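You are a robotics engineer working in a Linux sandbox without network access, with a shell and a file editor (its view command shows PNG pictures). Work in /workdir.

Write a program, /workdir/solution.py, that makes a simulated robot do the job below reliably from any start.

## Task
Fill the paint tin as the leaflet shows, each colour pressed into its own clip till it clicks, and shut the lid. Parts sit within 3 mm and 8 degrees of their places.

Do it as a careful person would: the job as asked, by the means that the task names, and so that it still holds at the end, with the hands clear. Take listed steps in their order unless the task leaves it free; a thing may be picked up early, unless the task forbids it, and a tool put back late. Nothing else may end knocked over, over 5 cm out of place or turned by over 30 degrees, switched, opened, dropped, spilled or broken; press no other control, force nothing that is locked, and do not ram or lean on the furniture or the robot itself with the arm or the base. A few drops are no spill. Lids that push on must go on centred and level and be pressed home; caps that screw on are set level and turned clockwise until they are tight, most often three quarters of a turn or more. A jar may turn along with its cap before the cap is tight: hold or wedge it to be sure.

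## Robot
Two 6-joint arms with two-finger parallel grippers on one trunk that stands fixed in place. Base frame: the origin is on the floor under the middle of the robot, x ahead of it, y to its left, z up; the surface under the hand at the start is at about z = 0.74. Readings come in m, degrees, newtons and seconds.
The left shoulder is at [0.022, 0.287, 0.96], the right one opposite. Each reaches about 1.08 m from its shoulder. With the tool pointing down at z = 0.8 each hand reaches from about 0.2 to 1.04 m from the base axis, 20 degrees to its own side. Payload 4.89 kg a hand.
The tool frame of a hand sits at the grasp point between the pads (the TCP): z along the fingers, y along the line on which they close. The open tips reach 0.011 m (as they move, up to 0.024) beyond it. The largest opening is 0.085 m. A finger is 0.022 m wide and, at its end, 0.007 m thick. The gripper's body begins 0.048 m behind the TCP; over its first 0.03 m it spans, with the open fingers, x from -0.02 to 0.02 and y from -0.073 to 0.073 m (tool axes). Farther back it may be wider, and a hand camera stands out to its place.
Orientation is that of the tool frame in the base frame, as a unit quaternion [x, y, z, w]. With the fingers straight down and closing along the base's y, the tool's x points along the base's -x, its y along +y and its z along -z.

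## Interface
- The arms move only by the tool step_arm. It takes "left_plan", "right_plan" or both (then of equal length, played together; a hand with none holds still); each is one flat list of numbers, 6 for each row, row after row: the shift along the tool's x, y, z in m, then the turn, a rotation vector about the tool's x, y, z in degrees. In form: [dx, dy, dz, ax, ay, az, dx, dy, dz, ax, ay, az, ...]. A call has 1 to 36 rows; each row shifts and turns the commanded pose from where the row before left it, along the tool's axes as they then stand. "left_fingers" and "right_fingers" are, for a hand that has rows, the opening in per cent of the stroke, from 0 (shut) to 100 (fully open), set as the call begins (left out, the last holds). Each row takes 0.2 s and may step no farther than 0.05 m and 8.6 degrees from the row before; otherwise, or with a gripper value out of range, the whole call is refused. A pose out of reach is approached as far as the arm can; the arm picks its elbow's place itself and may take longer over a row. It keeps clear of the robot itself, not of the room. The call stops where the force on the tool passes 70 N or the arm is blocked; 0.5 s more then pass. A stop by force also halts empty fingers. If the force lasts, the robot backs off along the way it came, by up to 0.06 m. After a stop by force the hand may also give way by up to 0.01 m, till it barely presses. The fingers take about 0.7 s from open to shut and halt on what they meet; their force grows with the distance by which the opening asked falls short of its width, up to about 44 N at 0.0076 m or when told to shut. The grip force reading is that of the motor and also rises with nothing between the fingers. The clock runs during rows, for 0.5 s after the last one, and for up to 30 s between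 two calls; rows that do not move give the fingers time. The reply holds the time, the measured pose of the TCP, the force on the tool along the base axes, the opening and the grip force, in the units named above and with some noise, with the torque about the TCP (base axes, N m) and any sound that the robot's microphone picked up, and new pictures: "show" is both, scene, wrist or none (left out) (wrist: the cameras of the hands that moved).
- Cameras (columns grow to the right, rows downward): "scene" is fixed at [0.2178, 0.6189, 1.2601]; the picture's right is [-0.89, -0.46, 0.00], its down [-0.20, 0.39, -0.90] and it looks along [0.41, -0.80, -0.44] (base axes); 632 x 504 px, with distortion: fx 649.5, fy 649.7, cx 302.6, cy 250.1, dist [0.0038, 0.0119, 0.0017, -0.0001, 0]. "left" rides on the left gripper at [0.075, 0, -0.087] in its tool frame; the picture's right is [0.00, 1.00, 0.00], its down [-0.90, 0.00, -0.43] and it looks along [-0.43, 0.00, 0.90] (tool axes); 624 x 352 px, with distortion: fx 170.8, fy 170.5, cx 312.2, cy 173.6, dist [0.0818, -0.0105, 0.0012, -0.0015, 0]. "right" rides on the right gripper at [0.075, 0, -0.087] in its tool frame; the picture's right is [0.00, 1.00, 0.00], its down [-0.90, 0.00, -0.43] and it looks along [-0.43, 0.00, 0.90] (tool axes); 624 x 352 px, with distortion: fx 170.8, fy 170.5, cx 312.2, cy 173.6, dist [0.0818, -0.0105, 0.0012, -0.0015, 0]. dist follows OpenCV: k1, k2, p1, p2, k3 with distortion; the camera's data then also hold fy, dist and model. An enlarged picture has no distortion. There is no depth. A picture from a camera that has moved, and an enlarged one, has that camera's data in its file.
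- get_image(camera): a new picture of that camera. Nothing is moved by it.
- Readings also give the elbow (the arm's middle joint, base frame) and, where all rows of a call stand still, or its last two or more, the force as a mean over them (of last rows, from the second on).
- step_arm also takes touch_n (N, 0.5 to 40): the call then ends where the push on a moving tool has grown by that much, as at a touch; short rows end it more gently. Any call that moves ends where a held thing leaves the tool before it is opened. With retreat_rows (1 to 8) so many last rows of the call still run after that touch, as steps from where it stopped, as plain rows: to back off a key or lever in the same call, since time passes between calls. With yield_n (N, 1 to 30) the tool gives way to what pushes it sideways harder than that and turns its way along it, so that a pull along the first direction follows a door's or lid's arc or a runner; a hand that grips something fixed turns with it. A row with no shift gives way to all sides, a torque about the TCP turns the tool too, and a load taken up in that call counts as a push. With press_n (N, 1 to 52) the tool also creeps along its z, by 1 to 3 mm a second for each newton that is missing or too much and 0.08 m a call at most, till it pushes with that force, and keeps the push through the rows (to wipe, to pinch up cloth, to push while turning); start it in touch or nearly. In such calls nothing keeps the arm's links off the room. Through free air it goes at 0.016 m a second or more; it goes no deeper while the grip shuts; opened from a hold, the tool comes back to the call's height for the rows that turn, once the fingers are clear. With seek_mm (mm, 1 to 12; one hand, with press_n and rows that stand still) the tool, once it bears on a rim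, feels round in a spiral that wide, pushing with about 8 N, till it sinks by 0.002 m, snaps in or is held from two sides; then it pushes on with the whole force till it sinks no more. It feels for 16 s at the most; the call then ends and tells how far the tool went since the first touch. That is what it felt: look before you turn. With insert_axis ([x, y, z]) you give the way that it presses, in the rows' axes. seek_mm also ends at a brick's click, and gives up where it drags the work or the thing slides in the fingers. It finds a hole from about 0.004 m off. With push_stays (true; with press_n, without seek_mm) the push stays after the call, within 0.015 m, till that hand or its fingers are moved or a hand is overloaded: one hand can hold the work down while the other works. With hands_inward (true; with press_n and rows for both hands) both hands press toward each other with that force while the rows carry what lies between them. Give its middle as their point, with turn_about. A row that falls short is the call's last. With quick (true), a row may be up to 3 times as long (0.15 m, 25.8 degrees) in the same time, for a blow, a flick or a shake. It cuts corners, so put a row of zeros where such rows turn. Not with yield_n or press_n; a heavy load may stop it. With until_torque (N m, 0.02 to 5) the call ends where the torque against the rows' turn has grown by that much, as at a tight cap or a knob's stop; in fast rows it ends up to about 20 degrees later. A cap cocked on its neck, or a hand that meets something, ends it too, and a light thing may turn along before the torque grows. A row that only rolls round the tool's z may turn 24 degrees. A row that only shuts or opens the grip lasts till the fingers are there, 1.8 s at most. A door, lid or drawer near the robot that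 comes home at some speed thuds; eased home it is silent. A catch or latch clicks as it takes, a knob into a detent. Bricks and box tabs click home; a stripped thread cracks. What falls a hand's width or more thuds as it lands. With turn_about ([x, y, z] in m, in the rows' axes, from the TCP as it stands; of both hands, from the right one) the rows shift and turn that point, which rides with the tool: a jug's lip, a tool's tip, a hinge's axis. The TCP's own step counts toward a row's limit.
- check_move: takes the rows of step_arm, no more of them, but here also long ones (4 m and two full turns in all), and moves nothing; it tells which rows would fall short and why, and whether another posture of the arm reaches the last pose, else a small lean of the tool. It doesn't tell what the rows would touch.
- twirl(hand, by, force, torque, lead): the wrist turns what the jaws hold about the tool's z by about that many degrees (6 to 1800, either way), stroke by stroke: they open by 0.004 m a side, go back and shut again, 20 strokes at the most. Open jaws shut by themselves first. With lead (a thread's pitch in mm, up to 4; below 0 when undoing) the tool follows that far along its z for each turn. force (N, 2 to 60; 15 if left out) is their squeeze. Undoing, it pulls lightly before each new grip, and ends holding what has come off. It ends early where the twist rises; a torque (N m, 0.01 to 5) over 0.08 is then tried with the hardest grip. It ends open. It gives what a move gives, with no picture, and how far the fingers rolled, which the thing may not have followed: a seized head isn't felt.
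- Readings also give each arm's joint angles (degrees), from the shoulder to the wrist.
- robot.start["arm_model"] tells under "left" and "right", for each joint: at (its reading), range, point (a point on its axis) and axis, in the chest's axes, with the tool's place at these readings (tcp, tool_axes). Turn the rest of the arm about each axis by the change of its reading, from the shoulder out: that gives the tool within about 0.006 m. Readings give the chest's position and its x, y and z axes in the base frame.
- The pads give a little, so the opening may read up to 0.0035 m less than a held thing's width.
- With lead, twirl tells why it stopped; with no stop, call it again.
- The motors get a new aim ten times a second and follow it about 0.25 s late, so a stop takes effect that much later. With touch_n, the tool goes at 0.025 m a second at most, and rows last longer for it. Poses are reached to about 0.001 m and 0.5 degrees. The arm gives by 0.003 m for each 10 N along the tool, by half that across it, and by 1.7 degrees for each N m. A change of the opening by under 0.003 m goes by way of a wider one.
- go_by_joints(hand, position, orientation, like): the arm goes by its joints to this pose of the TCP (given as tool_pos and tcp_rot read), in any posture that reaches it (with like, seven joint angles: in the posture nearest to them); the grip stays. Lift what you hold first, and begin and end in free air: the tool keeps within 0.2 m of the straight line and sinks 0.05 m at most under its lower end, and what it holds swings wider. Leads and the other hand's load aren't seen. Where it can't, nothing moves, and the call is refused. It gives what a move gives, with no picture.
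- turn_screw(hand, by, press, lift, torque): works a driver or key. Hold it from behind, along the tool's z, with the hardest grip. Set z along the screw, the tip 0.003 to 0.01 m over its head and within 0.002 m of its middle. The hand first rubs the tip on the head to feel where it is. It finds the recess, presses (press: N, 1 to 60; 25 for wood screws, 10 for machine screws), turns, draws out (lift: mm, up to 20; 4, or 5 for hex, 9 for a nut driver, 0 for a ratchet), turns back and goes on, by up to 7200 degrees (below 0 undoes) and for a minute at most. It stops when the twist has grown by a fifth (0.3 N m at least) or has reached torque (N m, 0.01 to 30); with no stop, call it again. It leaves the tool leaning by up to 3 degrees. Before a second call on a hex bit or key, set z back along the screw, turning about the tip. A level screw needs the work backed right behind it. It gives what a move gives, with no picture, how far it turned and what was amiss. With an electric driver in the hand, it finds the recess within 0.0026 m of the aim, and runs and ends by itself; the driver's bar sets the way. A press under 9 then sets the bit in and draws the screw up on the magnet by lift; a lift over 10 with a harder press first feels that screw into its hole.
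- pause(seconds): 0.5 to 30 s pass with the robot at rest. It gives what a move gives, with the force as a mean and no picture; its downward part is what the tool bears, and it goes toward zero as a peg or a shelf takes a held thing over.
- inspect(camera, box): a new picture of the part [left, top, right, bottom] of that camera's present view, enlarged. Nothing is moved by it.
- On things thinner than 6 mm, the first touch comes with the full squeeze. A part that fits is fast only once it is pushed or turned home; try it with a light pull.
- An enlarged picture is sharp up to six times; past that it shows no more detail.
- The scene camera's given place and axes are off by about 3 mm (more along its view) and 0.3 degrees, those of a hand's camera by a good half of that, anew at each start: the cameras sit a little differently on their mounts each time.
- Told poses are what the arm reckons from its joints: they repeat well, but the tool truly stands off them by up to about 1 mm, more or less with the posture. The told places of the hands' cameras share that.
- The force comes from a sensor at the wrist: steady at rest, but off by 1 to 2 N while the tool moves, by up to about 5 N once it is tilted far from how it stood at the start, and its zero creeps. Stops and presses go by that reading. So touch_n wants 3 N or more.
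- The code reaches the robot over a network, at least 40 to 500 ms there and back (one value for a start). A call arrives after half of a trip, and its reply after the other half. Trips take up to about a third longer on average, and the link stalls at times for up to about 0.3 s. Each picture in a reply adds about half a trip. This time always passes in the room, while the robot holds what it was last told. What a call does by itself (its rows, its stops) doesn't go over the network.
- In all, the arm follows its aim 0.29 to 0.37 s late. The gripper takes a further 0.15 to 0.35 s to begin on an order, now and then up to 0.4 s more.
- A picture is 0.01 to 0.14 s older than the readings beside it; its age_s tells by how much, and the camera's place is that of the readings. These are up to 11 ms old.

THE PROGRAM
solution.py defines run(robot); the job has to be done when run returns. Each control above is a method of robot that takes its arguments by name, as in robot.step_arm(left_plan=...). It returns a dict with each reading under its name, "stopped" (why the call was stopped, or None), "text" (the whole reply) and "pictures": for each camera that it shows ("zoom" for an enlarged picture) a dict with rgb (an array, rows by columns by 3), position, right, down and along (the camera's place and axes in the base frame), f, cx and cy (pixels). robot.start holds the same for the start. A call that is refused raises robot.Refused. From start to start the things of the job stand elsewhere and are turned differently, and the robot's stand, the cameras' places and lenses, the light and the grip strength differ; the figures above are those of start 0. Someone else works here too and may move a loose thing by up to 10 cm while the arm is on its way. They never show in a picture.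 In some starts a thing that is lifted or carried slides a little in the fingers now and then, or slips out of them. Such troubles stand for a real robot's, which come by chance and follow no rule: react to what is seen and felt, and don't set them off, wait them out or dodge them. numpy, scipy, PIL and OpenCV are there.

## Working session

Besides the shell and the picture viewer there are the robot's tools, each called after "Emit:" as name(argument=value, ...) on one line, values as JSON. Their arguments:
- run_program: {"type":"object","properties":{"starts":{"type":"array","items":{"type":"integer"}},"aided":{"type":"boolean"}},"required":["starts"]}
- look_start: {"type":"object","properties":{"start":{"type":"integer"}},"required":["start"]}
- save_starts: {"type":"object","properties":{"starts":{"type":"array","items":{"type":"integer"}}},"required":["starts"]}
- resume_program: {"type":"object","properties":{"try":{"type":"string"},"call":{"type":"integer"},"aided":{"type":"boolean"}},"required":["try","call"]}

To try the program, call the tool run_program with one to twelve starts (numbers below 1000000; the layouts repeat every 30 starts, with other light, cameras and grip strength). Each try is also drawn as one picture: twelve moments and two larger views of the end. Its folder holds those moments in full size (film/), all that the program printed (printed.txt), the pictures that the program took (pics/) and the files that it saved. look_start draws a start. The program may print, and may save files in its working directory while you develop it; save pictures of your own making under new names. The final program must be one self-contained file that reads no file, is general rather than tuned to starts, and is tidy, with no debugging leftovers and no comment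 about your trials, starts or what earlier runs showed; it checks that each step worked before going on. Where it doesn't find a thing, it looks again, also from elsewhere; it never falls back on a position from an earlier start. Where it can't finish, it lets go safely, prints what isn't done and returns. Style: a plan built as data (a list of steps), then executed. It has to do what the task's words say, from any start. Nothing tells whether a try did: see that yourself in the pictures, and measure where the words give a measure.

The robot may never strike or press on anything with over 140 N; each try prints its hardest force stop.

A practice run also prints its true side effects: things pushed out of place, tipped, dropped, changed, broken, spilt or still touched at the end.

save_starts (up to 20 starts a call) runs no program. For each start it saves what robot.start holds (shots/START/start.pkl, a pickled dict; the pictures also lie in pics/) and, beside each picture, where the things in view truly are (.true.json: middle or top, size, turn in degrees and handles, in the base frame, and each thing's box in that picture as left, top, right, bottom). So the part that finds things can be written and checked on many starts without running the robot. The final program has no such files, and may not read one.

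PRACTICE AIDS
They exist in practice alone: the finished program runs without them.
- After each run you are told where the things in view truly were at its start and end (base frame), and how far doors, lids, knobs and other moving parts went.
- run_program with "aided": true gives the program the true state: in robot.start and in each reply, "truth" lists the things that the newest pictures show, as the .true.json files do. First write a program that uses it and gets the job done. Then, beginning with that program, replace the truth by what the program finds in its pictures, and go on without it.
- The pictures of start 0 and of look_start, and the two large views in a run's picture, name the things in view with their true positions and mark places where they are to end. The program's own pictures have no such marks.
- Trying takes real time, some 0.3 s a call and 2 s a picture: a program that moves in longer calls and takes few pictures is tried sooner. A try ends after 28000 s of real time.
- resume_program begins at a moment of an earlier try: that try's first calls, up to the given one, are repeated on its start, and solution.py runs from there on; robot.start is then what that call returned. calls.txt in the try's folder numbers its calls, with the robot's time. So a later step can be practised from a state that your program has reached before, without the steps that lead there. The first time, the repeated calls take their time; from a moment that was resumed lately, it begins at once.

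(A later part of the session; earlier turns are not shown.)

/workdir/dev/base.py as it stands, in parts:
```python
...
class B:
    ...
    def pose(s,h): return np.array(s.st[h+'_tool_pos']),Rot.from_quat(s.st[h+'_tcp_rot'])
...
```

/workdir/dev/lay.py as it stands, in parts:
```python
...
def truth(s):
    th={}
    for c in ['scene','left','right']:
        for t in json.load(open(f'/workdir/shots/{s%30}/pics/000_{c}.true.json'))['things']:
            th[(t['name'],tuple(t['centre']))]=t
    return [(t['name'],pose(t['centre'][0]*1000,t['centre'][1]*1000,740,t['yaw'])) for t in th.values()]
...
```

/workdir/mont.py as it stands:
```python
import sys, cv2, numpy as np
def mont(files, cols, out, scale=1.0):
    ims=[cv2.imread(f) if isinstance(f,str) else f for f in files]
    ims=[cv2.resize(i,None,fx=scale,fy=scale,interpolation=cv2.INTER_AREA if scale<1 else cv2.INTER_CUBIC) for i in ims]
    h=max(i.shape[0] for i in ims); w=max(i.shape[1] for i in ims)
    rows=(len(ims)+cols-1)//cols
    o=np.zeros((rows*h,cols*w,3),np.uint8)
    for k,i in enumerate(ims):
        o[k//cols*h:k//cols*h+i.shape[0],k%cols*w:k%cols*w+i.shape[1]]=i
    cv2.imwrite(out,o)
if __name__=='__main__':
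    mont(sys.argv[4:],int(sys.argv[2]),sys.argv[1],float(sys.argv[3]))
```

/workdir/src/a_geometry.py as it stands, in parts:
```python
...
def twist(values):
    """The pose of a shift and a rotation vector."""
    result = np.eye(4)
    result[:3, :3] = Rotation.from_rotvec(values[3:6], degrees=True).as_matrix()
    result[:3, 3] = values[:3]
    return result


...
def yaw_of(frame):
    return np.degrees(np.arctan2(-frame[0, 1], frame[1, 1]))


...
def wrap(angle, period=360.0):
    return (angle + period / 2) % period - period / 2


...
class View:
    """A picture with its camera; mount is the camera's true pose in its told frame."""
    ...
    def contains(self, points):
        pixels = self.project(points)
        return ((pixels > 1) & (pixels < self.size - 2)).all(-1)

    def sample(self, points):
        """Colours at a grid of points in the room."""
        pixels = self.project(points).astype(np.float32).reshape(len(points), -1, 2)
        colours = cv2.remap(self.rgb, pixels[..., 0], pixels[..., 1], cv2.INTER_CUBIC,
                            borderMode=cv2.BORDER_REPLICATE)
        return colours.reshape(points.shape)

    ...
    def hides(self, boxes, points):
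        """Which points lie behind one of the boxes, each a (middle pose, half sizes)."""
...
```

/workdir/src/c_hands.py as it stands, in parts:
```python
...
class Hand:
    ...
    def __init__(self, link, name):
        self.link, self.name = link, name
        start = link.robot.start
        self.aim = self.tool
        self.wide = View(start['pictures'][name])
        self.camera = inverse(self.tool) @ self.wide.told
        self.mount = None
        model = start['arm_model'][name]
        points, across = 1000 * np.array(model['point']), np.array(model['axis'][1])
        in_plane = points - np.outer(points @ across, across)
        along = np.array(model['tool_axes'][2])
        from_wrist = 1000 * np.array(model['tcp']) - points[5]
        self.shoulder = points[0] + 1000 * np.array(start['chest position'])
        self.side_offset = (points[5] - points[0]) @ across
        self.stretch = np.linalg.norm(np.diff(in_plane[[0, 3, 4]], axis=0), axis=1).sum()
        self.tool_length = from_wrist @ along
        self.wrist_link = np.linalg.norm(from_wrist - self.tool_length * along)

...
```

Emit:
run_program(starts=[3,9,14,23,25,28])

```text
start 3: the program ran to its end; ended at 21 s after 13 calls; force stops 0; side effects: none; picture: runs/010_start3/film.png
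truly, at the start (base frame, m): paint tin middle [0.663, -0.186, 0.747], turned 89.0 degrees; travel brush middle [0.559, -0.126, 0.754], turned -89.0 degrees; dabbing pad middle [0.624, -0.028, 0.747], turned 164.0 degrees; water dipper middle [0.812, -0.378, 0.747], turned -115.0 degrees; watercolour block middle [0.481, -0.273, 0.746], turned 84.0 degrees; watercolour block middle [0.684, 0.119, 0.746], turned -43.0 degrees; watercolour block middle [0.804, -0.248, 0.746], turned -85.0 degrees; watercolour block middle [0.488, 0.112, 0.746], turned 135.0 degrees; watercolour block middle [0.803, 0.111, 0.746], turned 143.0 degrees; watercolour block middle [0.625, -0.317, 0.746], turned 106.0 degrees; watercolour block middle [0.646, 0.187, 0.746], turned -27.0 degrees; watercolour block middle [0.564, -0.281, 0.746], turned 54.0 degrees; watercolour block middle [0.55, -0.02, 0.746], turned 5.0 degrees; watercolour block middle [0.43, -0.269, 0.746], turned -92.0 degrees; watercolour block middle [0.602, 0.051, 0.746], turned 24.0 degrees; watercolour block middle [0.805, -0.062, 0.746], turned -129.0 degrees
truly, at the end (base frame, m): paint tin middle [0.663, -0.186, 0.747], turned 89.0 degrees; travel brush middle [0.559, -0.126, 0.754], turned -89.0 degrees; dabbing pad middle [0.624, -0.028, 0.747], turned 164.0 degrees; water dipper middle [0.812, -0.378, 0.747], turned -115.0 degrees; watercolour block middle [0.481, -0.273, 0.746], turned 84.0 degrees; watercolour block middle [0.684, 0.119, 0.746], turned -43.0 degrees; watercolour block middle [0.804, -0.248, 0.746], turned -85.0 degrees; watercolour block middle [0.488, 0.112, 0.746], turned 135.0 degrees; watercolour block middle [0.803, 0.111, 0.746], turned 143.0 degrees; watercolour block middle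 [0.625, -0.317, 0.746], turned 106.0 degrees; watercolour block middle [0.646, 0.187, 0.746], turned -27.0 degrees; watercolour block middle [0.564, -0.281, 0.746], turned 54.0 degrees; watercolour block middle [0.55, -0.02, 0.746], turned 5.0 degrees; watercolour block middle [0.43, -0.269, 0.746], turned -92.0 degrees; watercolour block middle [0.602, 0.051, 0.746], turned 24.0 degrees; watercolour block middle [0.805, -0.062, 0.746], turned -129.0 degrees

start 9: the program ran to its end; ended at 22 s after 13 calls; force stops 0; side effects: none; picture: runs/010_start9/film.png
truly, at the start (base frame, m): paint tin middle [0.753, -0.156, 0.747], turned 159.0 degrees; travel brush middle [0.576, -0.075, 0.754], turned -118.0 degrees; dabbing pad middle [0.801, 0.095, 0.747], turned -99.0 degrees; water dipper middle [0.472, -0.008, 0.747], turned 124.0 degrees; watercolour block middle [0.599, -0.308, 0.746], turned 67.0 degrees; watercolour block middle [0.61, 0.056, 0.746], turned 100.0 degrees; watercolour block middle [0.694, -0.353, 0.746], turned -21.0 degrees; watercolour block middle [0.7, 0.015, 0.746], turned 27.0 degrees; watercolour block middle [0.707, 0.151, 0.746], turned -176.0 degrees; watercolour block middle [0.709, -0.464, 0.746], turned -17.0 degrees; watercolour block middle [0.66, 0.08, 0.746], turned -100.0 degrees; watercolour block middle [0.774, -0.345, 0.746], turned -74.0 degrees; watercolour block middle [0.772, 0.198, 0.746], turned 105.0 degrees; watercolour block middle [0.729, -0.276, 0.746], turned -174.0 degrees; watercolour block middle [0.562, 0.107, 0.746], turned -163.0 degrees; watercolour block middle [0.585, -0.181, 0.746], turned 145.0 degrees
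truly, at the end (base frame, m): paint tin middle [0.753, -0.156, 0.747], turned 159.0 degrees; travel brush middle [0.576, -0.075, 0.754], turned -118.0 degrees; dabbing pad middle [0.801, 0.095, 0.747], turned -99.0 degrees; water dipper middle [0.472, -0.008, 0.747], turned 124.0 degrees; watercolour block middle [0.599, -0.308, 0.746], turned 67.0 degrees; watercolour block middle [0.61, 0.056, 0.746], turned 100.0 degrees; watercolour block middle [0.694, -0.353, 0.746], turned -21.0 degrees; watercolour block middle [0.7, 0.015, 0.746], turned 27.0 degrees; watercolour block middle [0.707, 0.151, 0.746], turned -176.0 degrees; watercolour block middle [0.709, -0.464, 0.746], turned -17.0 degrees; watercolour block middle [0.66, 0.08, 0.746], turned -100.0 degrees; watercolour block middle [0.774, -0.345, 0.746], turned -74.0 degrees; watercolour block middle [0.772, 0.198, 0.746], turned 105.0 degrees; watercolour block middle [0.729, -0.276, 0.746], turned -174.0 degrees; watercolour block middle [0.562, 0.107, 0.746], turned -163.0 degrees; watercolour block middle [0.585, -0.181, 0.746], turned 145.0 degrees

start 14: the program ran to its end; ended at 21 s after 13 calls; force stops 0; side effects: none; picture: runs/010_start14/film.png
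truly, at the start (base frame, m): paint tin middle [0.868, -0.093, 0.747], turned -76.0 degrees; travel brush middle [0.722, -0.138, 0.754], turned -72.0 degrees; dabbing pad middle [0.588, -0.162, 0.747], turned -136.0 degrees; water dipper middle [0.794, -0.322, 0.747], turned 70.0 degrees; watercolour block middle [0.911, -0.248, 0.746], turned 39.0 degrees; watercolour block middle [0.824, 0.118, 0.746], turned 95.0 degrees; watercolour block middle [0.704, -0.416, 0.746], turned 69.0 degrees; watercolour block middle [0.574, 0.001, 0.746], turned -121.0 degrees; watercolour block middle [0.701, 0.111, 0.746], turned 157.0 degrees; watercolour block middle [0.654, -0.321, 0.746], turned -179.0 degrees; watercolour block middle [0.826, 0.062, 0.746], turned -132.0 degrees; watercolour block middle [0.854, -0.328, 0.746], turned 171.0 degrees; watercolour block middle [0.648, -0.025, 0.746], turned 75.0 degrees; watercolour block middle [0.743, -0.341, 0.746], turned 133.0 degrees; watercolour block middle [0.651, -0.093, 0.746], turned 83.0 degrees; watercolour block middle [0.657, 0.061, 0.746], turned -20.0 degrees
truly, at the end (base frame, m): paint tin middle [0.868, -0.093, 0.747], turned -76.0 degrees; travel brush middle [0.722, -0.138, 0.754], turned -72.0 degrees; dabbing pad middle [0.588, -0.162, 0.747], turned -136.0 degrees; water dipper middle [0.794, -0.322, 0.747], turned 70.0 degrees; watercolour block middle [0.911, -0.248, 0.746], turned 39.0 degrees; watercolour block middle [0.824, 0.118, 0.746], turned 95.0 degrees; watercolour block middle [0.704, -0.416, 0.746], turned 69.0 degrees; watercolour block middle [0.574, 0.001, 0.746], turned -121.0 degrees; watercolour block middle [0.701, 0.111, 0.746], turned 157.0 degrees; watercolour block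 middle [0.654, -0.321, 0.746], turned -179.0 degrees; watercolour block middle [0.826, 0.062, 0.746], turned -132.0 degrees; watercolour block middle [0.854, -0.328, 0.746], turned 171.0 degrees; watercolour block middle [0.648, -0.025, 0.746], turned 75.0 degrees; watercolour block middle [0.743, -0.341, 0.746], turned 133.0 degrees; watercolour block middle [0.651, -0.093, 0.746], turned 83.0 degrees; watercolour block middle [0.657, 0.061, 0.746], turned -20.0 degrees

start 23: the program ran to its end; ended at 21 s after 13 calls; force stops 0; side effects: none; picture: runs/010_start23/film.png
truly, at the start (base frame, m): paint tin middle [0.632, -0.127, 0.747], turned -99.0 degrees; travel brush middle [0.512, -0.104, 0.754], turned -93.0 degrees; dabbing pad middle [0.407, 0.011, 0.747], turned -95.0 degrees; water dipper middle [0.506, -0.267, 0.747], turned -67.0 degrees; watercolour block middle [0.419, -0.143, 0.746], turned 179.0 degrees; watercolour block middle [0.75, -0.105, 0.746], turned 152.0 degrees; watercolour block middle [0.375, -0.254, 0.746], turned 142.0 degrees; watercolour block middle [0.579, 0.012, 0.746], turned 107.0 degrees; watercolour block middle [0.491, 0.098, 0.746], turned -61.0 degrees; watercolour block middle [0.586, -0.354, 0.746], turned 91.0 degrees; watercolour block middle [0.62, 0.131, 0.746], turned -145.0 degrees; watercolour block middle [0.485, -0.201, 0.746], turned 83.0 degrees; watercolour block middle [0.679, 0.05, 0.746], turned -90.0 degrees; watercolour block middle [0.688, -0.352, 0.746], turned 50.0 degrees; watercolour block middle [0.743, 0.038, 0.746], turned -24.0 degrees; watercolour block middle [0.694, -0.282, 0.746], turned -45.0 degrees
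truly, at the end (base frame, m): paint tin middle [0.632, -0.127, 0.747], turned -99.0 degrees; travel brush middle [0.512, -0.104, 0.754], turned -93.0 degrees; dabbing pad middle [0.407, 0.011, 0.747], turned -95.0 degrees; water dipper middle [0.506, -0.267, 0.747], turned -67.0 degrees; watercolour block middle [0.419, -0.143, 0.746], turned 179.0 degrees; watercolour block middle [0.75, -0.105, 0.746], turned 152.0 degrees; watercolour block middle [0.375, -0.254, 0.746], turned 142.0 degrees; watercolour block middle [0.579, 0.012, 0.746], turned 107.0 degrees; watercolour block middle [0.491, 0.098, 0.746], turned -61.0 degrees; watercolour block middle [0.586, -0.354, 0.746], turned 91.0 degrees; watercolour block middle [0.62, 0.131, 0.746], turned -145.0 degrees; watercolour block middle [0.485, -0.201, 0.746], turned 83.0 degrees; watercolour block middle [0.679, 0.05, 0.746], turned -90.0 degrees; watercolour block middle [0.688, -0.352, 0.746], turned 50.0 degrees; watercolour block middle [0.743, 0.038, 0.746], turned -24.0 degrees; watercolour block middle [0.694, -0.282, 0.746], turned -45.0 degrees

start 25: the program ran to its end; ended at 24 s after 13 calls; force stops 0; side effects: none; picture: runs/010_start25/film.png
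truly, at the start (base frame, m): paint tin middle [0.618, -0.211, 0.747], turned -83.0 degrees; travel brush middle [0.473, -0.183, 0.754], turned -117.0 degrees; dabbing pad middle [0.738, -0.041, 0.747], turned -86.0 degrees; water dipper middle [0.389, -0.277, 0.747], turned 63.0 degrees; watercolour block middle [0.542, -0.472, 0.746], turned 128.0 degrees; watercolour block middle [0.518, 0.016, 0.746], turned -160.0 degrees; watercolour block middle [0.44, -0.275, 0.746], turned -171.0 degrees; watercolour block middle [0.45, -0.02, 0.746], turned -14.0 degrees; watercolour block middle [0.655, 0.003, 0.746], turned 0.0 degrees; watercolour block middle [0.631, -0.461, 0.746], turned 128.0 degrees; watercolour block middle [0.604, 0.016, 0.746], turned -53.0 degrees; watercolour block middle [0.739, -0.472, 0.746], turned 117.0 degrees; watercolour block middle [0.64, 0.101, 0.746], turned 88.0 degrees; watercolour block middle [0.688, -0.35, 0.746], turned -29.0 degrees; watercolour block middle [0.502, -0.078, 0.746], turned -49.0 degrees; watercolour block middle [0.5, -0.326, 0.746], turned 165.0 degrees
truly, at the end (base frame, m): paint tin middle [0.618, -0.211, 0.747], turned -83.0 degrees; travel brush middle [0.473, -0.183, 0.754], turned -117.0 degrees; dabbing pad middle [0.738, -0.041, 0.747], turned -86.0 degrees; water dipper middle [0.389, -0.277, 0.747], turned 63.0 degrees; watercolour block middle [0.542, -0.472, 0.746], turned 128.0 degrees; watercolour block middle [0.518, 0.016, 0.746], turned -160.0 degrees; watercolour block middle [0.44, -0.275, 0.746], turned -171.0 degrees; watercolour block middle [0.45, -0.02, 0.746], turned -14.0 degrees; watercolour block middle [0.655, 0.003, 0.746], turned 0.0 degrees; watercolour block middle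 [0.631, -0.461, 0.746], turned 128.0 degrees; watercolour block middle [0.604, 0.016, 0.746], turned -53.0 degrees; watercolour block middle [0.739, -0.472, 0.746], turned 117.0 degrees; watercolour block middle [0.64, 0.101, 0.746], turned 88.0 degrees; watercolour block middle [0.688, -0.35, 0.746], turned -29.0 degrees; watercolour block middle [0.502, -0.078, 0.746], turned -49.0 degrees; watercolour block middle [0.5, -0.326, 0.746], turned 165.0 degrees

start 28: the program ran to its end; ended at 21 s after 13 calls; force stops 0; side effects: none; picture: runs/010_start28/film.png
truly, at the start (base frame, m): paint tin middle [0.651, -0.077, 0.747], turned 5.0 degrees; travel brush middle [0.51, -0.154, 0.754], turned -91.0 degrees; dabbing pad middle [0.485, 0.118, 0.747], turned 29.0 degrees; water dipper middle [0.388, -0.137, 0.747], turned 65.0 degrees; watercolour block middle [0.448, -0.131, 0.746], turned 55.0 degrees; watercolour block middle [0.614, 0.047, 0.746], turned 95.0 degrees; watercolour block middle [0.517, -0.29, 0.746], turned -78.0 degrees; watercolour block middle [0.494, -0.043, 0.746], turned -37.0 degrees; watercolour block middle [0.694, 0.088, 0.746], turned 161.0 degrees; watercolour block middle [0.638, -0.414, 0.746], turned 89.0 degrees; watercolour block middle [0.392, -0.014, 0.746], turned -130.0 degrees; watercolour block middle [0.601, -0.345, 0.746], turned 34.0 degrees; watercolour block middle [0.572, -0.178, 0.746], turned 19.0 degrees; watercolour block middle [0.735, -0.372, 0.746], turned 168.0 degrees; watercolour block middle [0.707, 0.041, 0.746], turned 93.0 degrees; watercolour block middle [0.462, -0.239, 0.746], turned 135.0 degrees
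truly, at the end (base frame, m): paint tin middle [0.651, -0.077, 0.747], turned 5.0 degrees; travel brush middle [0.51, -0.154, 0.754], turned -91.0 degrees; dabbing pad middle [0.485, 0.118, 0.747], turned 29.0 degrees; water dipper middle [0.388, -0.137, 0.747], turned 65.0 degrees; watercolour block middle [0.448, -0.131, 0.746], turned 55.0 degrees; watercolour block middle [0.614, 0.047, 0.746], turned 95.0 degrees; watercolour block middle [0.517, -0.29, 0.746], turned -78.0 degrees; watercolour block middle [0.494, -0.043, 0.746], turned -37.0 degrees; watercolour block middle [0.694, 0.088, 0.746], turned 161.0 degrees; watercolour block middle [0.638, -0.414, 0.746], turned 89.0 degrees; watercolour block middle [0.392, -0.014, 0.746], turned -130.0 degrees; watercolour block middle [0.601, -0.345, 0.746], turned 34.0 degrees; watercolour block middle [0.572, -0.178, 0.746], turned 19.0 degrees; watercolour block middle [0.735, -0.372, 0.746], turned 168.0 degrees; watercolour block middle [0.707, 0.041, 0.746], turned 93.0 degrees; watercolour block middle [0.462, -0.239, 0.746], turned 135.0 degrees
```

```bash
cd /workdir && cat > dev/sv.py <<'EOF'
import sys,pickle; sys.path.insert(0,'/workdir'); sys.path.insert(0,'/workdir/dev')
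from mont import mont
import numpy as np
s=sys.argv[1]
V=pickle.load(open(f'/workdir/runs/010_start{s}/views.pkl','rb'))
print(V[0]['rgb'].shape,V[0]['f'])
mont([np.ascontiguousarray(v['rgb'][::-1,::-1,::-1]) for v in V],2,'/workdir/v/sv.png',0.9)
EOF
python dev/sv.py 23
```

```text
(350, 624, 3) 328.2
```

View /workdir/v/sv.png

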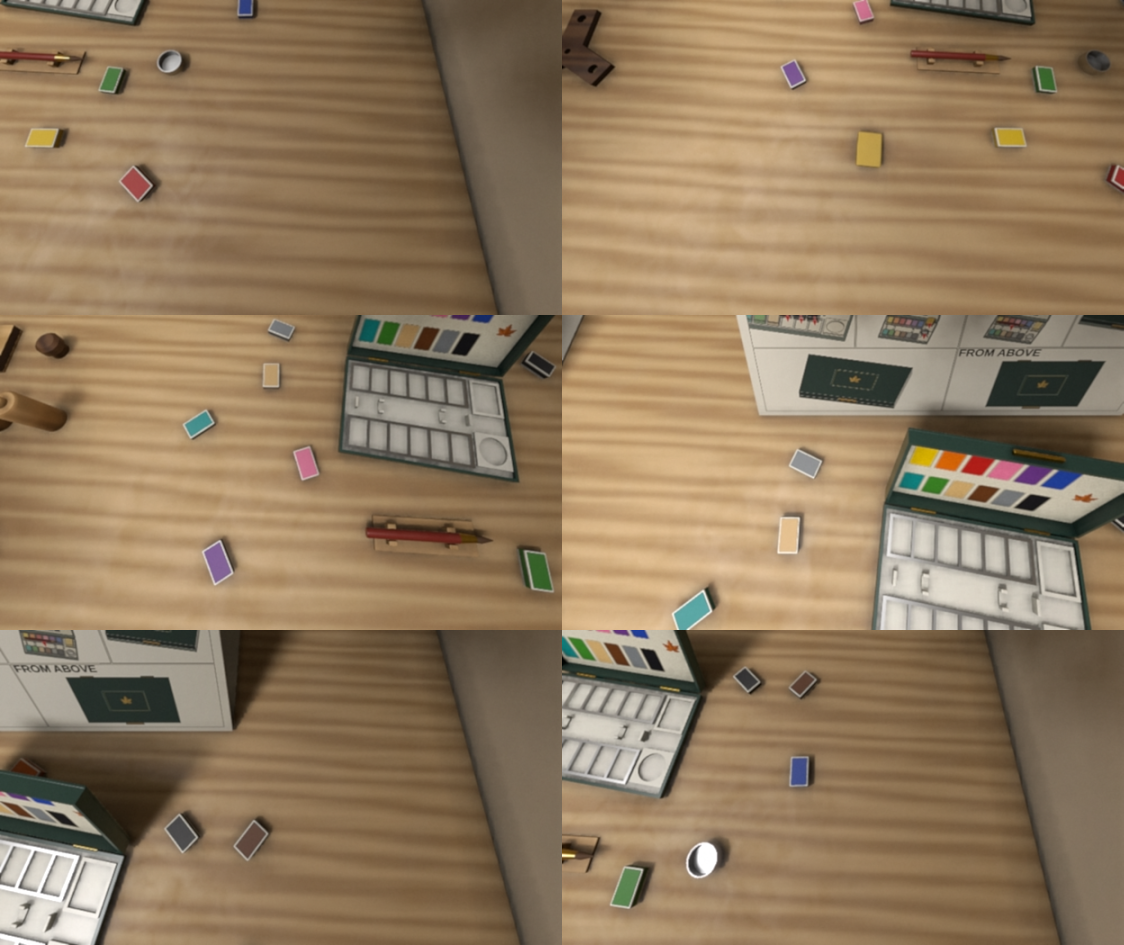

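```bash
cd /workdir && python dev/sv.py 3 && cp v/sv.png v/sv3.png && python dev/sv.py 14 && cp v/sv.png v/sv14.png
```

```text
(350, 624, 3) 328.2
(350, 624, 3) 328.2
```

View /workdir/v/sv3.png

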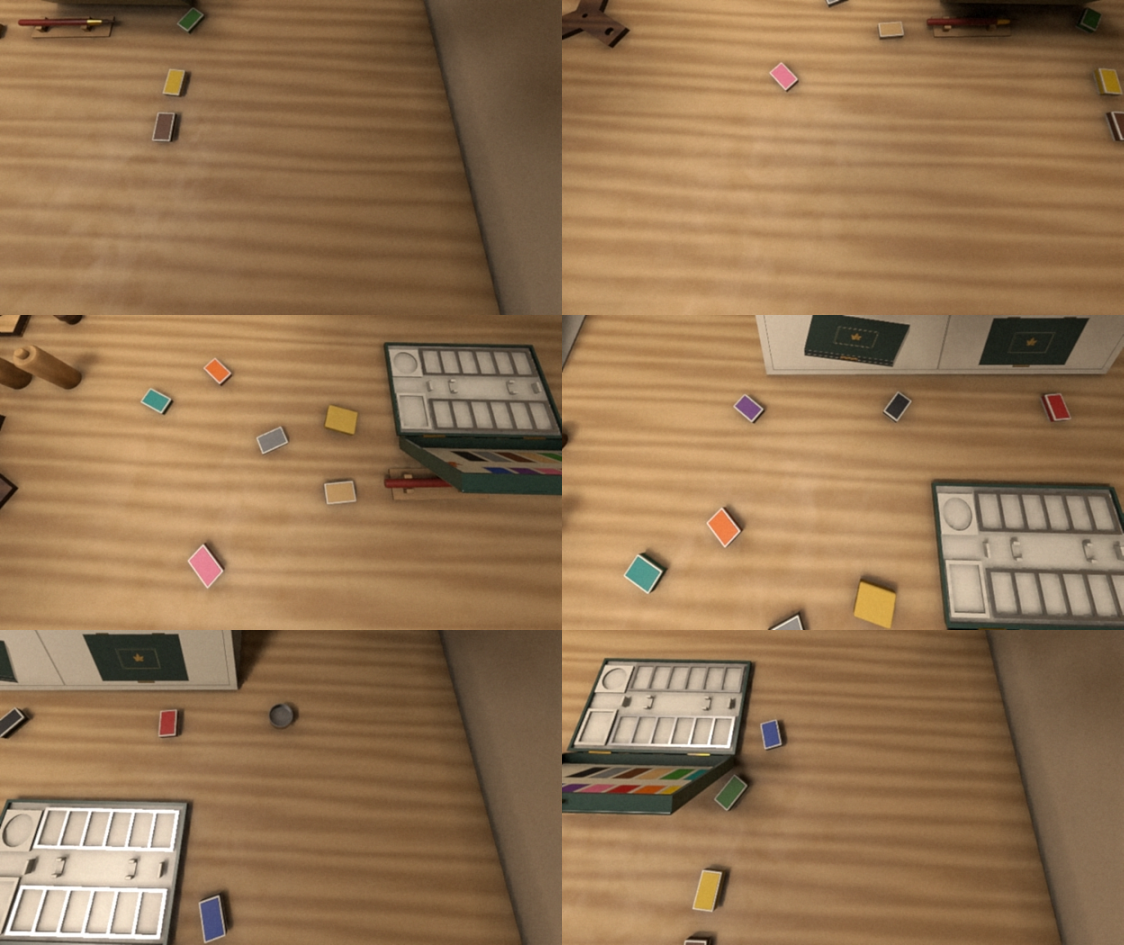

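View /workdir/v/sv14.png

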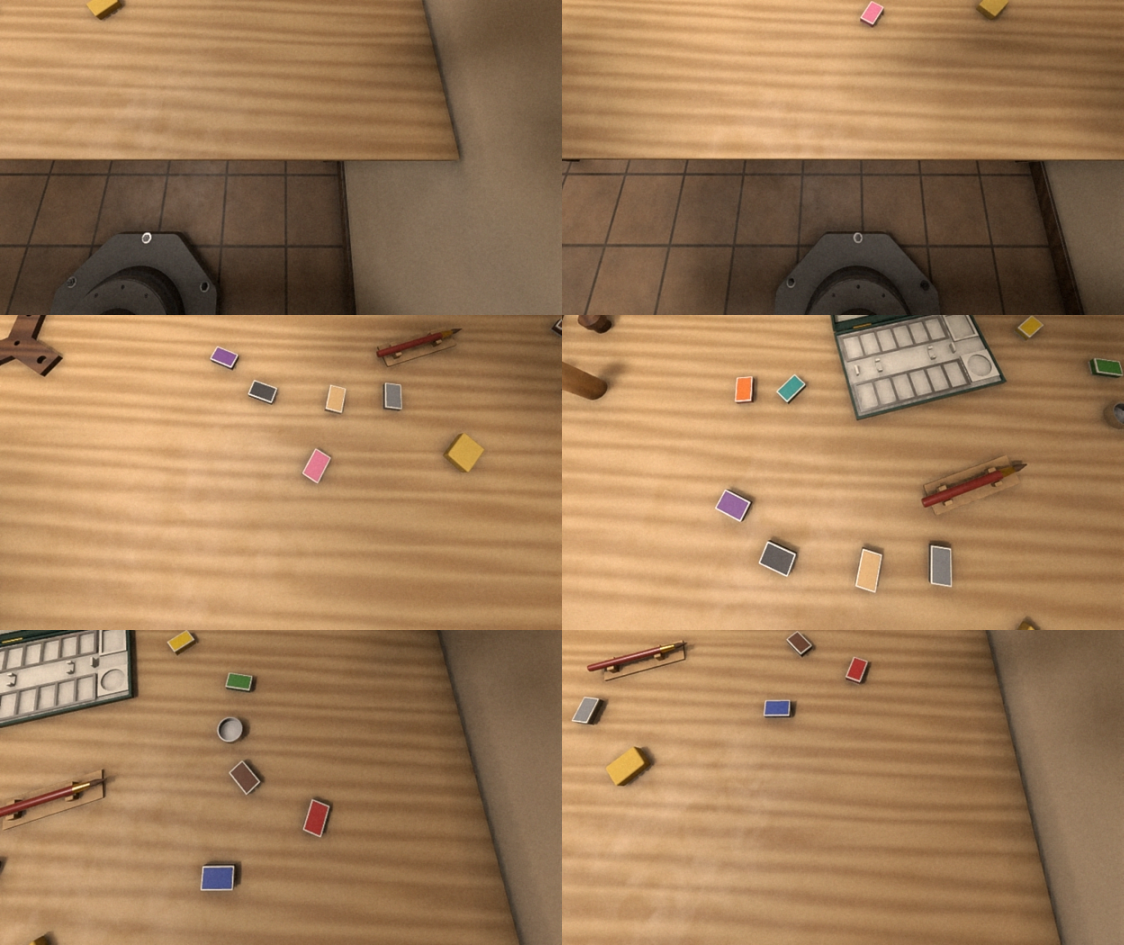

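```bash
cd /workdir && cat > dev/wall.py <<'EOF'
import sys,pickle; sys.path.insert(0,'/workdir'); sys.path.insert(0,'/workdir/dev')
from lay import *
from mont import mont
ims=[]
for s in range(30):
    st=pickle.load(open(f'/workdir/shots/{s}/start.pkl','rb'))
    v=View(st['pictures']['right'])
    xs=np.arange(1100,200,-4.);ys=np.arange(100,-1000,-4.)
    Y,X=np.meshgrid(ys,xs)
    P=np.stack([X,Y,0*X+740],-1)
    im=np.ascontiguousarray((v.sample(P)*v.contains(P)[...,None]).clip(0,255).astype(np.uint8)[...,::-1])
    for y in (-400,-600,-800):
        u=int((100-y)/4); cv2.line(im,(u,0),(u,20),(255,0,0),1);cv2.line(im,(u,110),(u,120),(255,0,0),1)
    th=truth(s); P=[p for n,p in th if n in('watercolour block','dabbing pad','water dipper','travel brush')]
    cv2.putText(im,'%d ymin %d R %d'%(s,min(p[1,3] for p in P),1000*st['right_tool_pos'][1]),(3,220),0,0.45,(0,255,255),1)
    ims.append(im)
mont(ims,6,'/workdir/v/wall.png',1.0)
EOF
python dev/wall.py
```

```text
(no output)
```

View /workdir/v/wall.png

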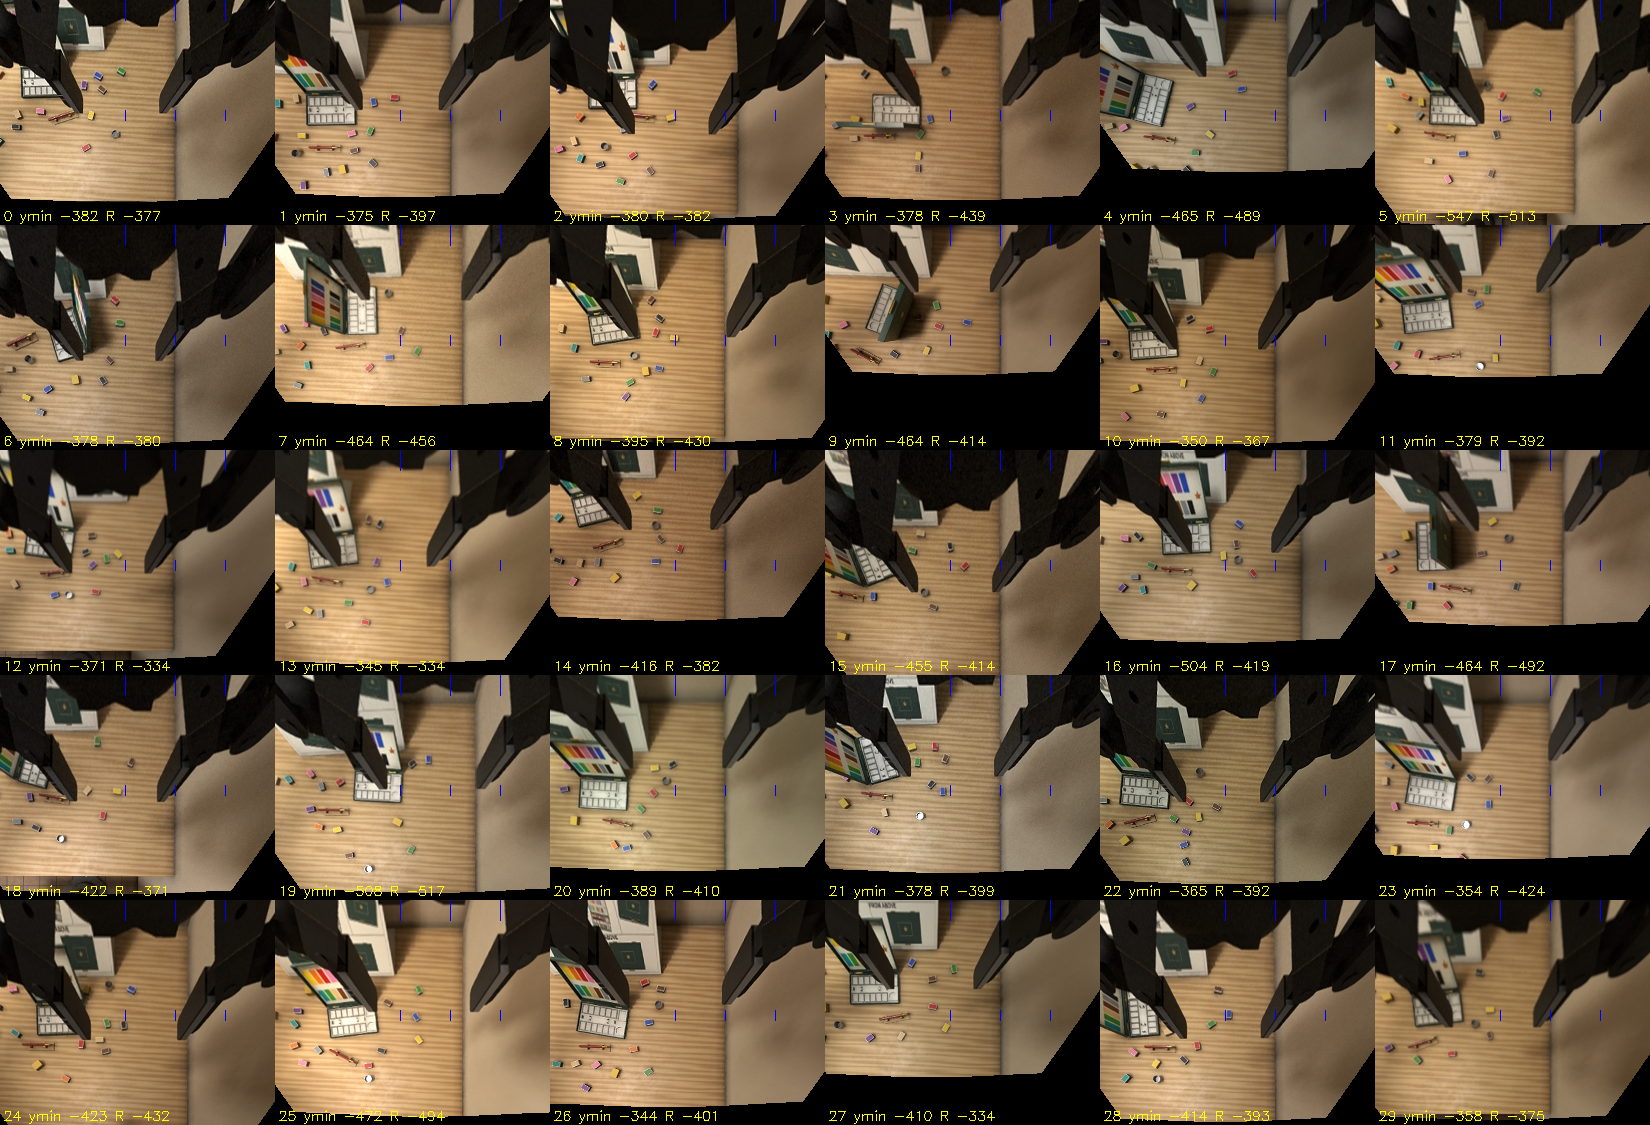

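```bash
cd /workdir && cat > dev/sp.py <<'EOF'
import sys,pickle,time; sys.path.insert(0,'/workdir'); sys.path.insert(0,'/workdir/dev')
from lay import *
from mont import mont
TABLE=740.
np.set_printoptions(precision=2,suppress=True,linewidth=200)
def footprint(view,z):
    corners=(np.array([[0,0],[0,1],[1,0],[1,1]])*view.size-view.middle)/view.focal
    rays=np.c_[corners,np.ones(4)]@view.frame[:3,:3].T
    return view.frame[:2,3]+rays[:,:2]*((view.frame[2,3]-z)/np.maximum(-rays[:,2:],0.5))
def sides(half_x,half_y,offsets,width,trim):
    """pairs"""
    out=[]
    for s in(-1,1):
        out.append([(s*(half_x+o),0,width,2*(half_y-trim)) for o in offsets])
        out.append([(0,s*(half_y+o),2*(half_x-trim),width) for o in offsets])
    return out
lg=lambda w:(lambda rgb:np.log(np.maximum(rgb,0)+8)@np.array(w,np.float32))
PAT={
 'block':dict(z=11.8,tint=lg([0,.3,.7]),step=0.8,yaws=range(0,180,6),pairs=sides(8.9,14.4,(0,-2.4),0,2)+sides(8.9,14.4,(0,2.4),0,2),least=0.03,gap=15),
 'pad':dict(z=13.5,tint=lambda rgb:np.log(np.maximum(rgb@np.array([1,1,-2],np.float32),0)+30),step=1.0,yaws=range(0,180,6),pairs=sides(12.5,16.5,(-2,2),2,3),least=0.05,gap=20),
 'dipper':dict(z=10,tint=lg([-1,0,1]),step=1.5,yaws=[0,45],pairs=sides(14,14,(-4,8),4,7),least=0.05,gap=20),
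 'brush':dict(z=14.4,tint=lg([1,-1,0]),step=1.5,yaws=range(0,180,3),pairs=[[(x,0,20,5),(x,y,20,3)] for x in(-33,-11,11,33) for y in(-9,9)]+[[(s*39,0,10,5),(s*50,0,10,5)] for s in(-1,1)],least=0.05,gap=40),
 'tin':dict(z=10,tint=lg([0,0,1]),step=2.0,yaws=range(0,180,3),pairs=sides(91,55,(-4,4),8,5),least=0.1,gap=40),
}
def spot(view,p,boxes=()):
    z=TABLE+p['z']; step=p['step']
    c=footprint(view,z); mid=(c.max(0)+c.min(0))/2; n=int(np.linalg.norm(c-mid,axis=1).max()/step)
    line=np.arange(-n,n+1)*step
    X,Y=np.meshgrid(line+mid[0],line+mid[1]); G=np.stack([X,Y,0*X+z],-1)
    F=p['tint'](view.sample(G)).astype(np.float32); F[~view.contains(G)|view.hides(boxes,G)]=np.nan
    found=[]
    for yaw in p['yaws']:
        T=cv2.warpAffine(F,cv2.getRotationMatrix2D((n,n),yaw,1),F.shape,borderValue=np.nan)
        means={}
        for size in {r[2:] for pr in p['pairs'] for r in pr}:
            k=[np.ones(int(s/step)|1) for s in size]
            means[size]=cv2.sepFilter2D(T,-1,k[0]/len(k[0]),k[1]/len(k[1]))
        at=lambda x,y,*size:np.roll(means[size],(-round(y/step),-round(x/step)),(0,1))
        S=np.minimum.reduce([at(*a)-at(*b) for a,b in p['pairs']])
        for r,cc in np.argwhere(S>p['least']): found.append((S[r,cc],yaw,line[cc],line[r]))
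    out=[]
    for s,yaw,x,y in sorted(found,reverse=True):
        a=np.radians(yaw); q=mid+[x*np.cos(a)-y*np.sin(a),x*np.sin(a)+y*np.cos(a)]
        if all(np.hypot(*(q-o[1]))>p['gap'] for o in out): out.append((s,q,yaw))
    return out
def tinboxes(tin):
    lid=tin@pose(0,59.5,10.5)@twist([0,0,0,-112,0,0])@pose(0,-59.5,6.5)
    return [(lid,np.array([97,63,9.])),(tin@pose(0,0,9),np.array([96,60,9.]))]
if __name__=='__main__':
  NM={'block':'watercolour block','pad':'dabbing pad','dipper':'water dipper','brush':'travel brush','tin':'paint tin'}
  for kind in sys.argv[1:]:
    for s in (3,9,14,23,25,28):
        th=truth(s); tin=[p for n,p in th if n=='paint tin'][0]
        T=[p@pose(-15.5 if kind=='brush' else 0) for n,p in th if n==NM[kind]]
        hits=[[] for _ in T]; fp=[]; t0=time.time(); err=[]
        for pic in pickle.load(open(f'/workdir/runs/010_start{s}/views.pkl','rb')):
            for sc,q,yaw in spot(View(pic),PAT[kind],tinboxes(tin) if kind!='tin' else ()):
                d=[np.hypot(*(q-p[:2,3])) for p in T]; i=np.argmin(d)
                if d[i]<9: hits[i].append(round(float(sc),2)); err.append((d[i],abs(wrap(yaw-yaw_of(T[i]),180))))
                else: fp.append((round(float(sc),2),*q.astype(int).tolist()))
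        print(kind,s,'%.1fs'%((time.time()-t0)/6),[max(h,default=0) for h in hits] if kind=='block' else hits,np.max(err,0) if err else None,'FP',len(fp),sorted(fp,reverse=True)[:4])
EOF
python dev/sp.py block pad dipper brush tin
```

```text
block 3 1.6s [0.33, 0.41, 0.45, 0.2, 0.38, 0.31, 0.26, 0.47, 0.22, 0.34, 0.28, 0.45] [4.25 3.  ] FP 17 [(0.07, 549, -139), (0.06, 547, -166), (0.05, 885, -226), (0.05, 882, -213)]
block 9 1.5s [0.39, 0.31, 0.49, 0.17, 0.35, 0.34, 0.26, 0.56, 0.18, 0.83, 0.28, 0.39] [1. 5.] FP 3 [(0.04, 709, -256), (0.03, 732, -254), (0.03, 722, -255)]
block 14 1.5s [0, 0.3, 0.62, 0.21, 0.39, 0.4, 0.29, 0.38, 0.19, 0.57, 0.3, 0.47] [ 3.47 33.  ] FP 4 [(0.04, 715, -97), (0.03, 721, -151), (0.03, 707, -121), (0.03, 299, -448)]
block 23 1.4s [0.34, 0, 0.28, 0.13, 0.35, 0.3, 0.24, 0.4, 0.21, 0.49, 0.24, 0.46] [ 4.12 35.  ] FP 6 [(0.06, 869, -116), (0.05, 872, -220), (0.04, 886, -227), (0.04, 505, -133)]
block 25 1.6s [0.48, 0.44, 0.34, 0.18, 0.37, 0.43, 0.32, 0.63, 0.22, 0.55, 0.3, 0.45] [3.7 4. ] FP 15 [(0.08, 872, -179), (0.07, 878, -298), (0.05, 894, -141), (0.05, 888, -169)]
block 28 1.4s [0.4, 0, 0.45, 0.23, 0.42, 0.38, 0.31, 0.52, 0.24, 0.57, 0, 0.43] [4.83 3.  ] FP 16 [(0.08, 869, -123), (0.06, 873, -233), (0.06, 833, -9), (0.04, 897, -113)]
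pad 3 0.7s [[0.38, 0.34]] [ 2.14 10.  ] FP 16 [(0.21, 480, -266), (0.19, 614, -301), (0.16, 877, -212), (0.14, 479, -278)]
pad 9 0.7s [[0.42]] [0.48 3.  ] FP 1 [(0.1, 599, -308)]
pad 14 0.7s [[0.32, 0.4]] [2.06 4.  ] FP 12 [(0.09, 906, -239), (0.08, 907, -249), (0.08, 823, -329), (0.08, 680, 84)]
pad 23 0.7s [[0.54]] [2.93 1.  ] FP 25 [(0.25, 834, -3), (0.23, 905, -75), (0.22, 831, -24), (0.14, 823, -206)]
pad 25 0.6s [[0.3, 0.49]] [3.87 4.  ] FP 25 [(0.19, 836, -62), (0.16, 833, -83), (0.16, 537, -471), (0.14, 827, -265)]
pad 28 0.7s [[0.4, 0.5]] [2.94 1.  ] FP 25 [(0.23, 903, -84), (0.23, 831, -13), (0.19, 828, -33), (0.17, 441, -133)]
dipper 3 0.1s [[0.32]] [ 4.2 65. ] FP 38 [(0.47, 645, 185), (0.46, 622, -318), (0.45, 643, 185), (0.36, 799, 107)]
dipper 9 0.2s [[0.4, 0.39]] [ 2.5 79. ] FP 31 [(0.63, 710, -462), (0.54, 709, -465), (0.52, 658, 80), (0.49, 659, 80)]
dipper 14 0.2s [[0.34]] [ 2.08 25.  ] FP 47 [(0.68, 654, -322), (0.63, 655, -321), (0.6, 826, 61), (0.38, 650, -92)]
dipper 23 0.1s [[0.35, 0.37, 0.34]] [ 4.62 68.  ] FP 55 [(0.65, 582, -352), (0.52, 616, 134), (0.33, 689, -282), (0.32, 490, 100)]
dipper 25 0.1s [[0.38]] [ 2.39 18.  ] FP 54 [(0.77, 629, -461), (0.68, 629, -460), (0.61, 602, 16), (0.41, 652, 3)]
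dipper 28 0.1s [[0.11, 0.39]] [ 5.59 20.  ] FP 47 [(0.83, 635, -414), (0.76, 634, -415), (0.63, 389, -15), (0.36, 691, 89)]
brush 3 0.6s [[0.33, 0.41]] [5.28 1.  ] FP 0 []
brush 9 0.8s [[0.36]] [0.96 2.  ] FP 0 []
brush 14 0.6s [[0.37, 0.43, 0.33]] [3.26 0.  ] FP 1 [(0.05, 726, -158)]
brush 23 0.7s [[0.43, 0.46]] [3.76 3.  ] FP 0 []
brush 25 0.7s [[0.44, 0.46]] [5.06 0.  ] FP 0 []
brush 28 0.8s [[0.33, 0.46, 0.46]] [7.91 1.  ] FP 0 []
tin 3 0.4s [[]] None FP 3 [(0.28, 656, -192), (0.22, 656, -236), (0.12, 641, -174)]
tin 9 0.4s [[0.21]] [2.67 6.  ] FP 5 [(0.16, 754, -183), (0.11, 804, -191), (0.1, 839, -234), (0.1, 678, -386)]
tin 14 0.4s [[]] None FP 0 []
tin 23 0.4s [[0.3]] [0.91 0.  ] FP 3 [(0.18, 581, -117), (0.12, 815, -125), (0.11, 675, -131)]
tin 25 0.4s [[0.39]] [4.15 4.  ] FP 5 [(0.18, 650, -170), (0.16, 651, -191), (0.12, 782, -173), (0.12, 779, -172)]
tin 28 0.4s [[0.27]] [1.61 2.  ] FP 4 [(0.17, 602, -81), (0.15, 647, -34), (0.13, 796, -68), (0.12, 706, -72)]
```

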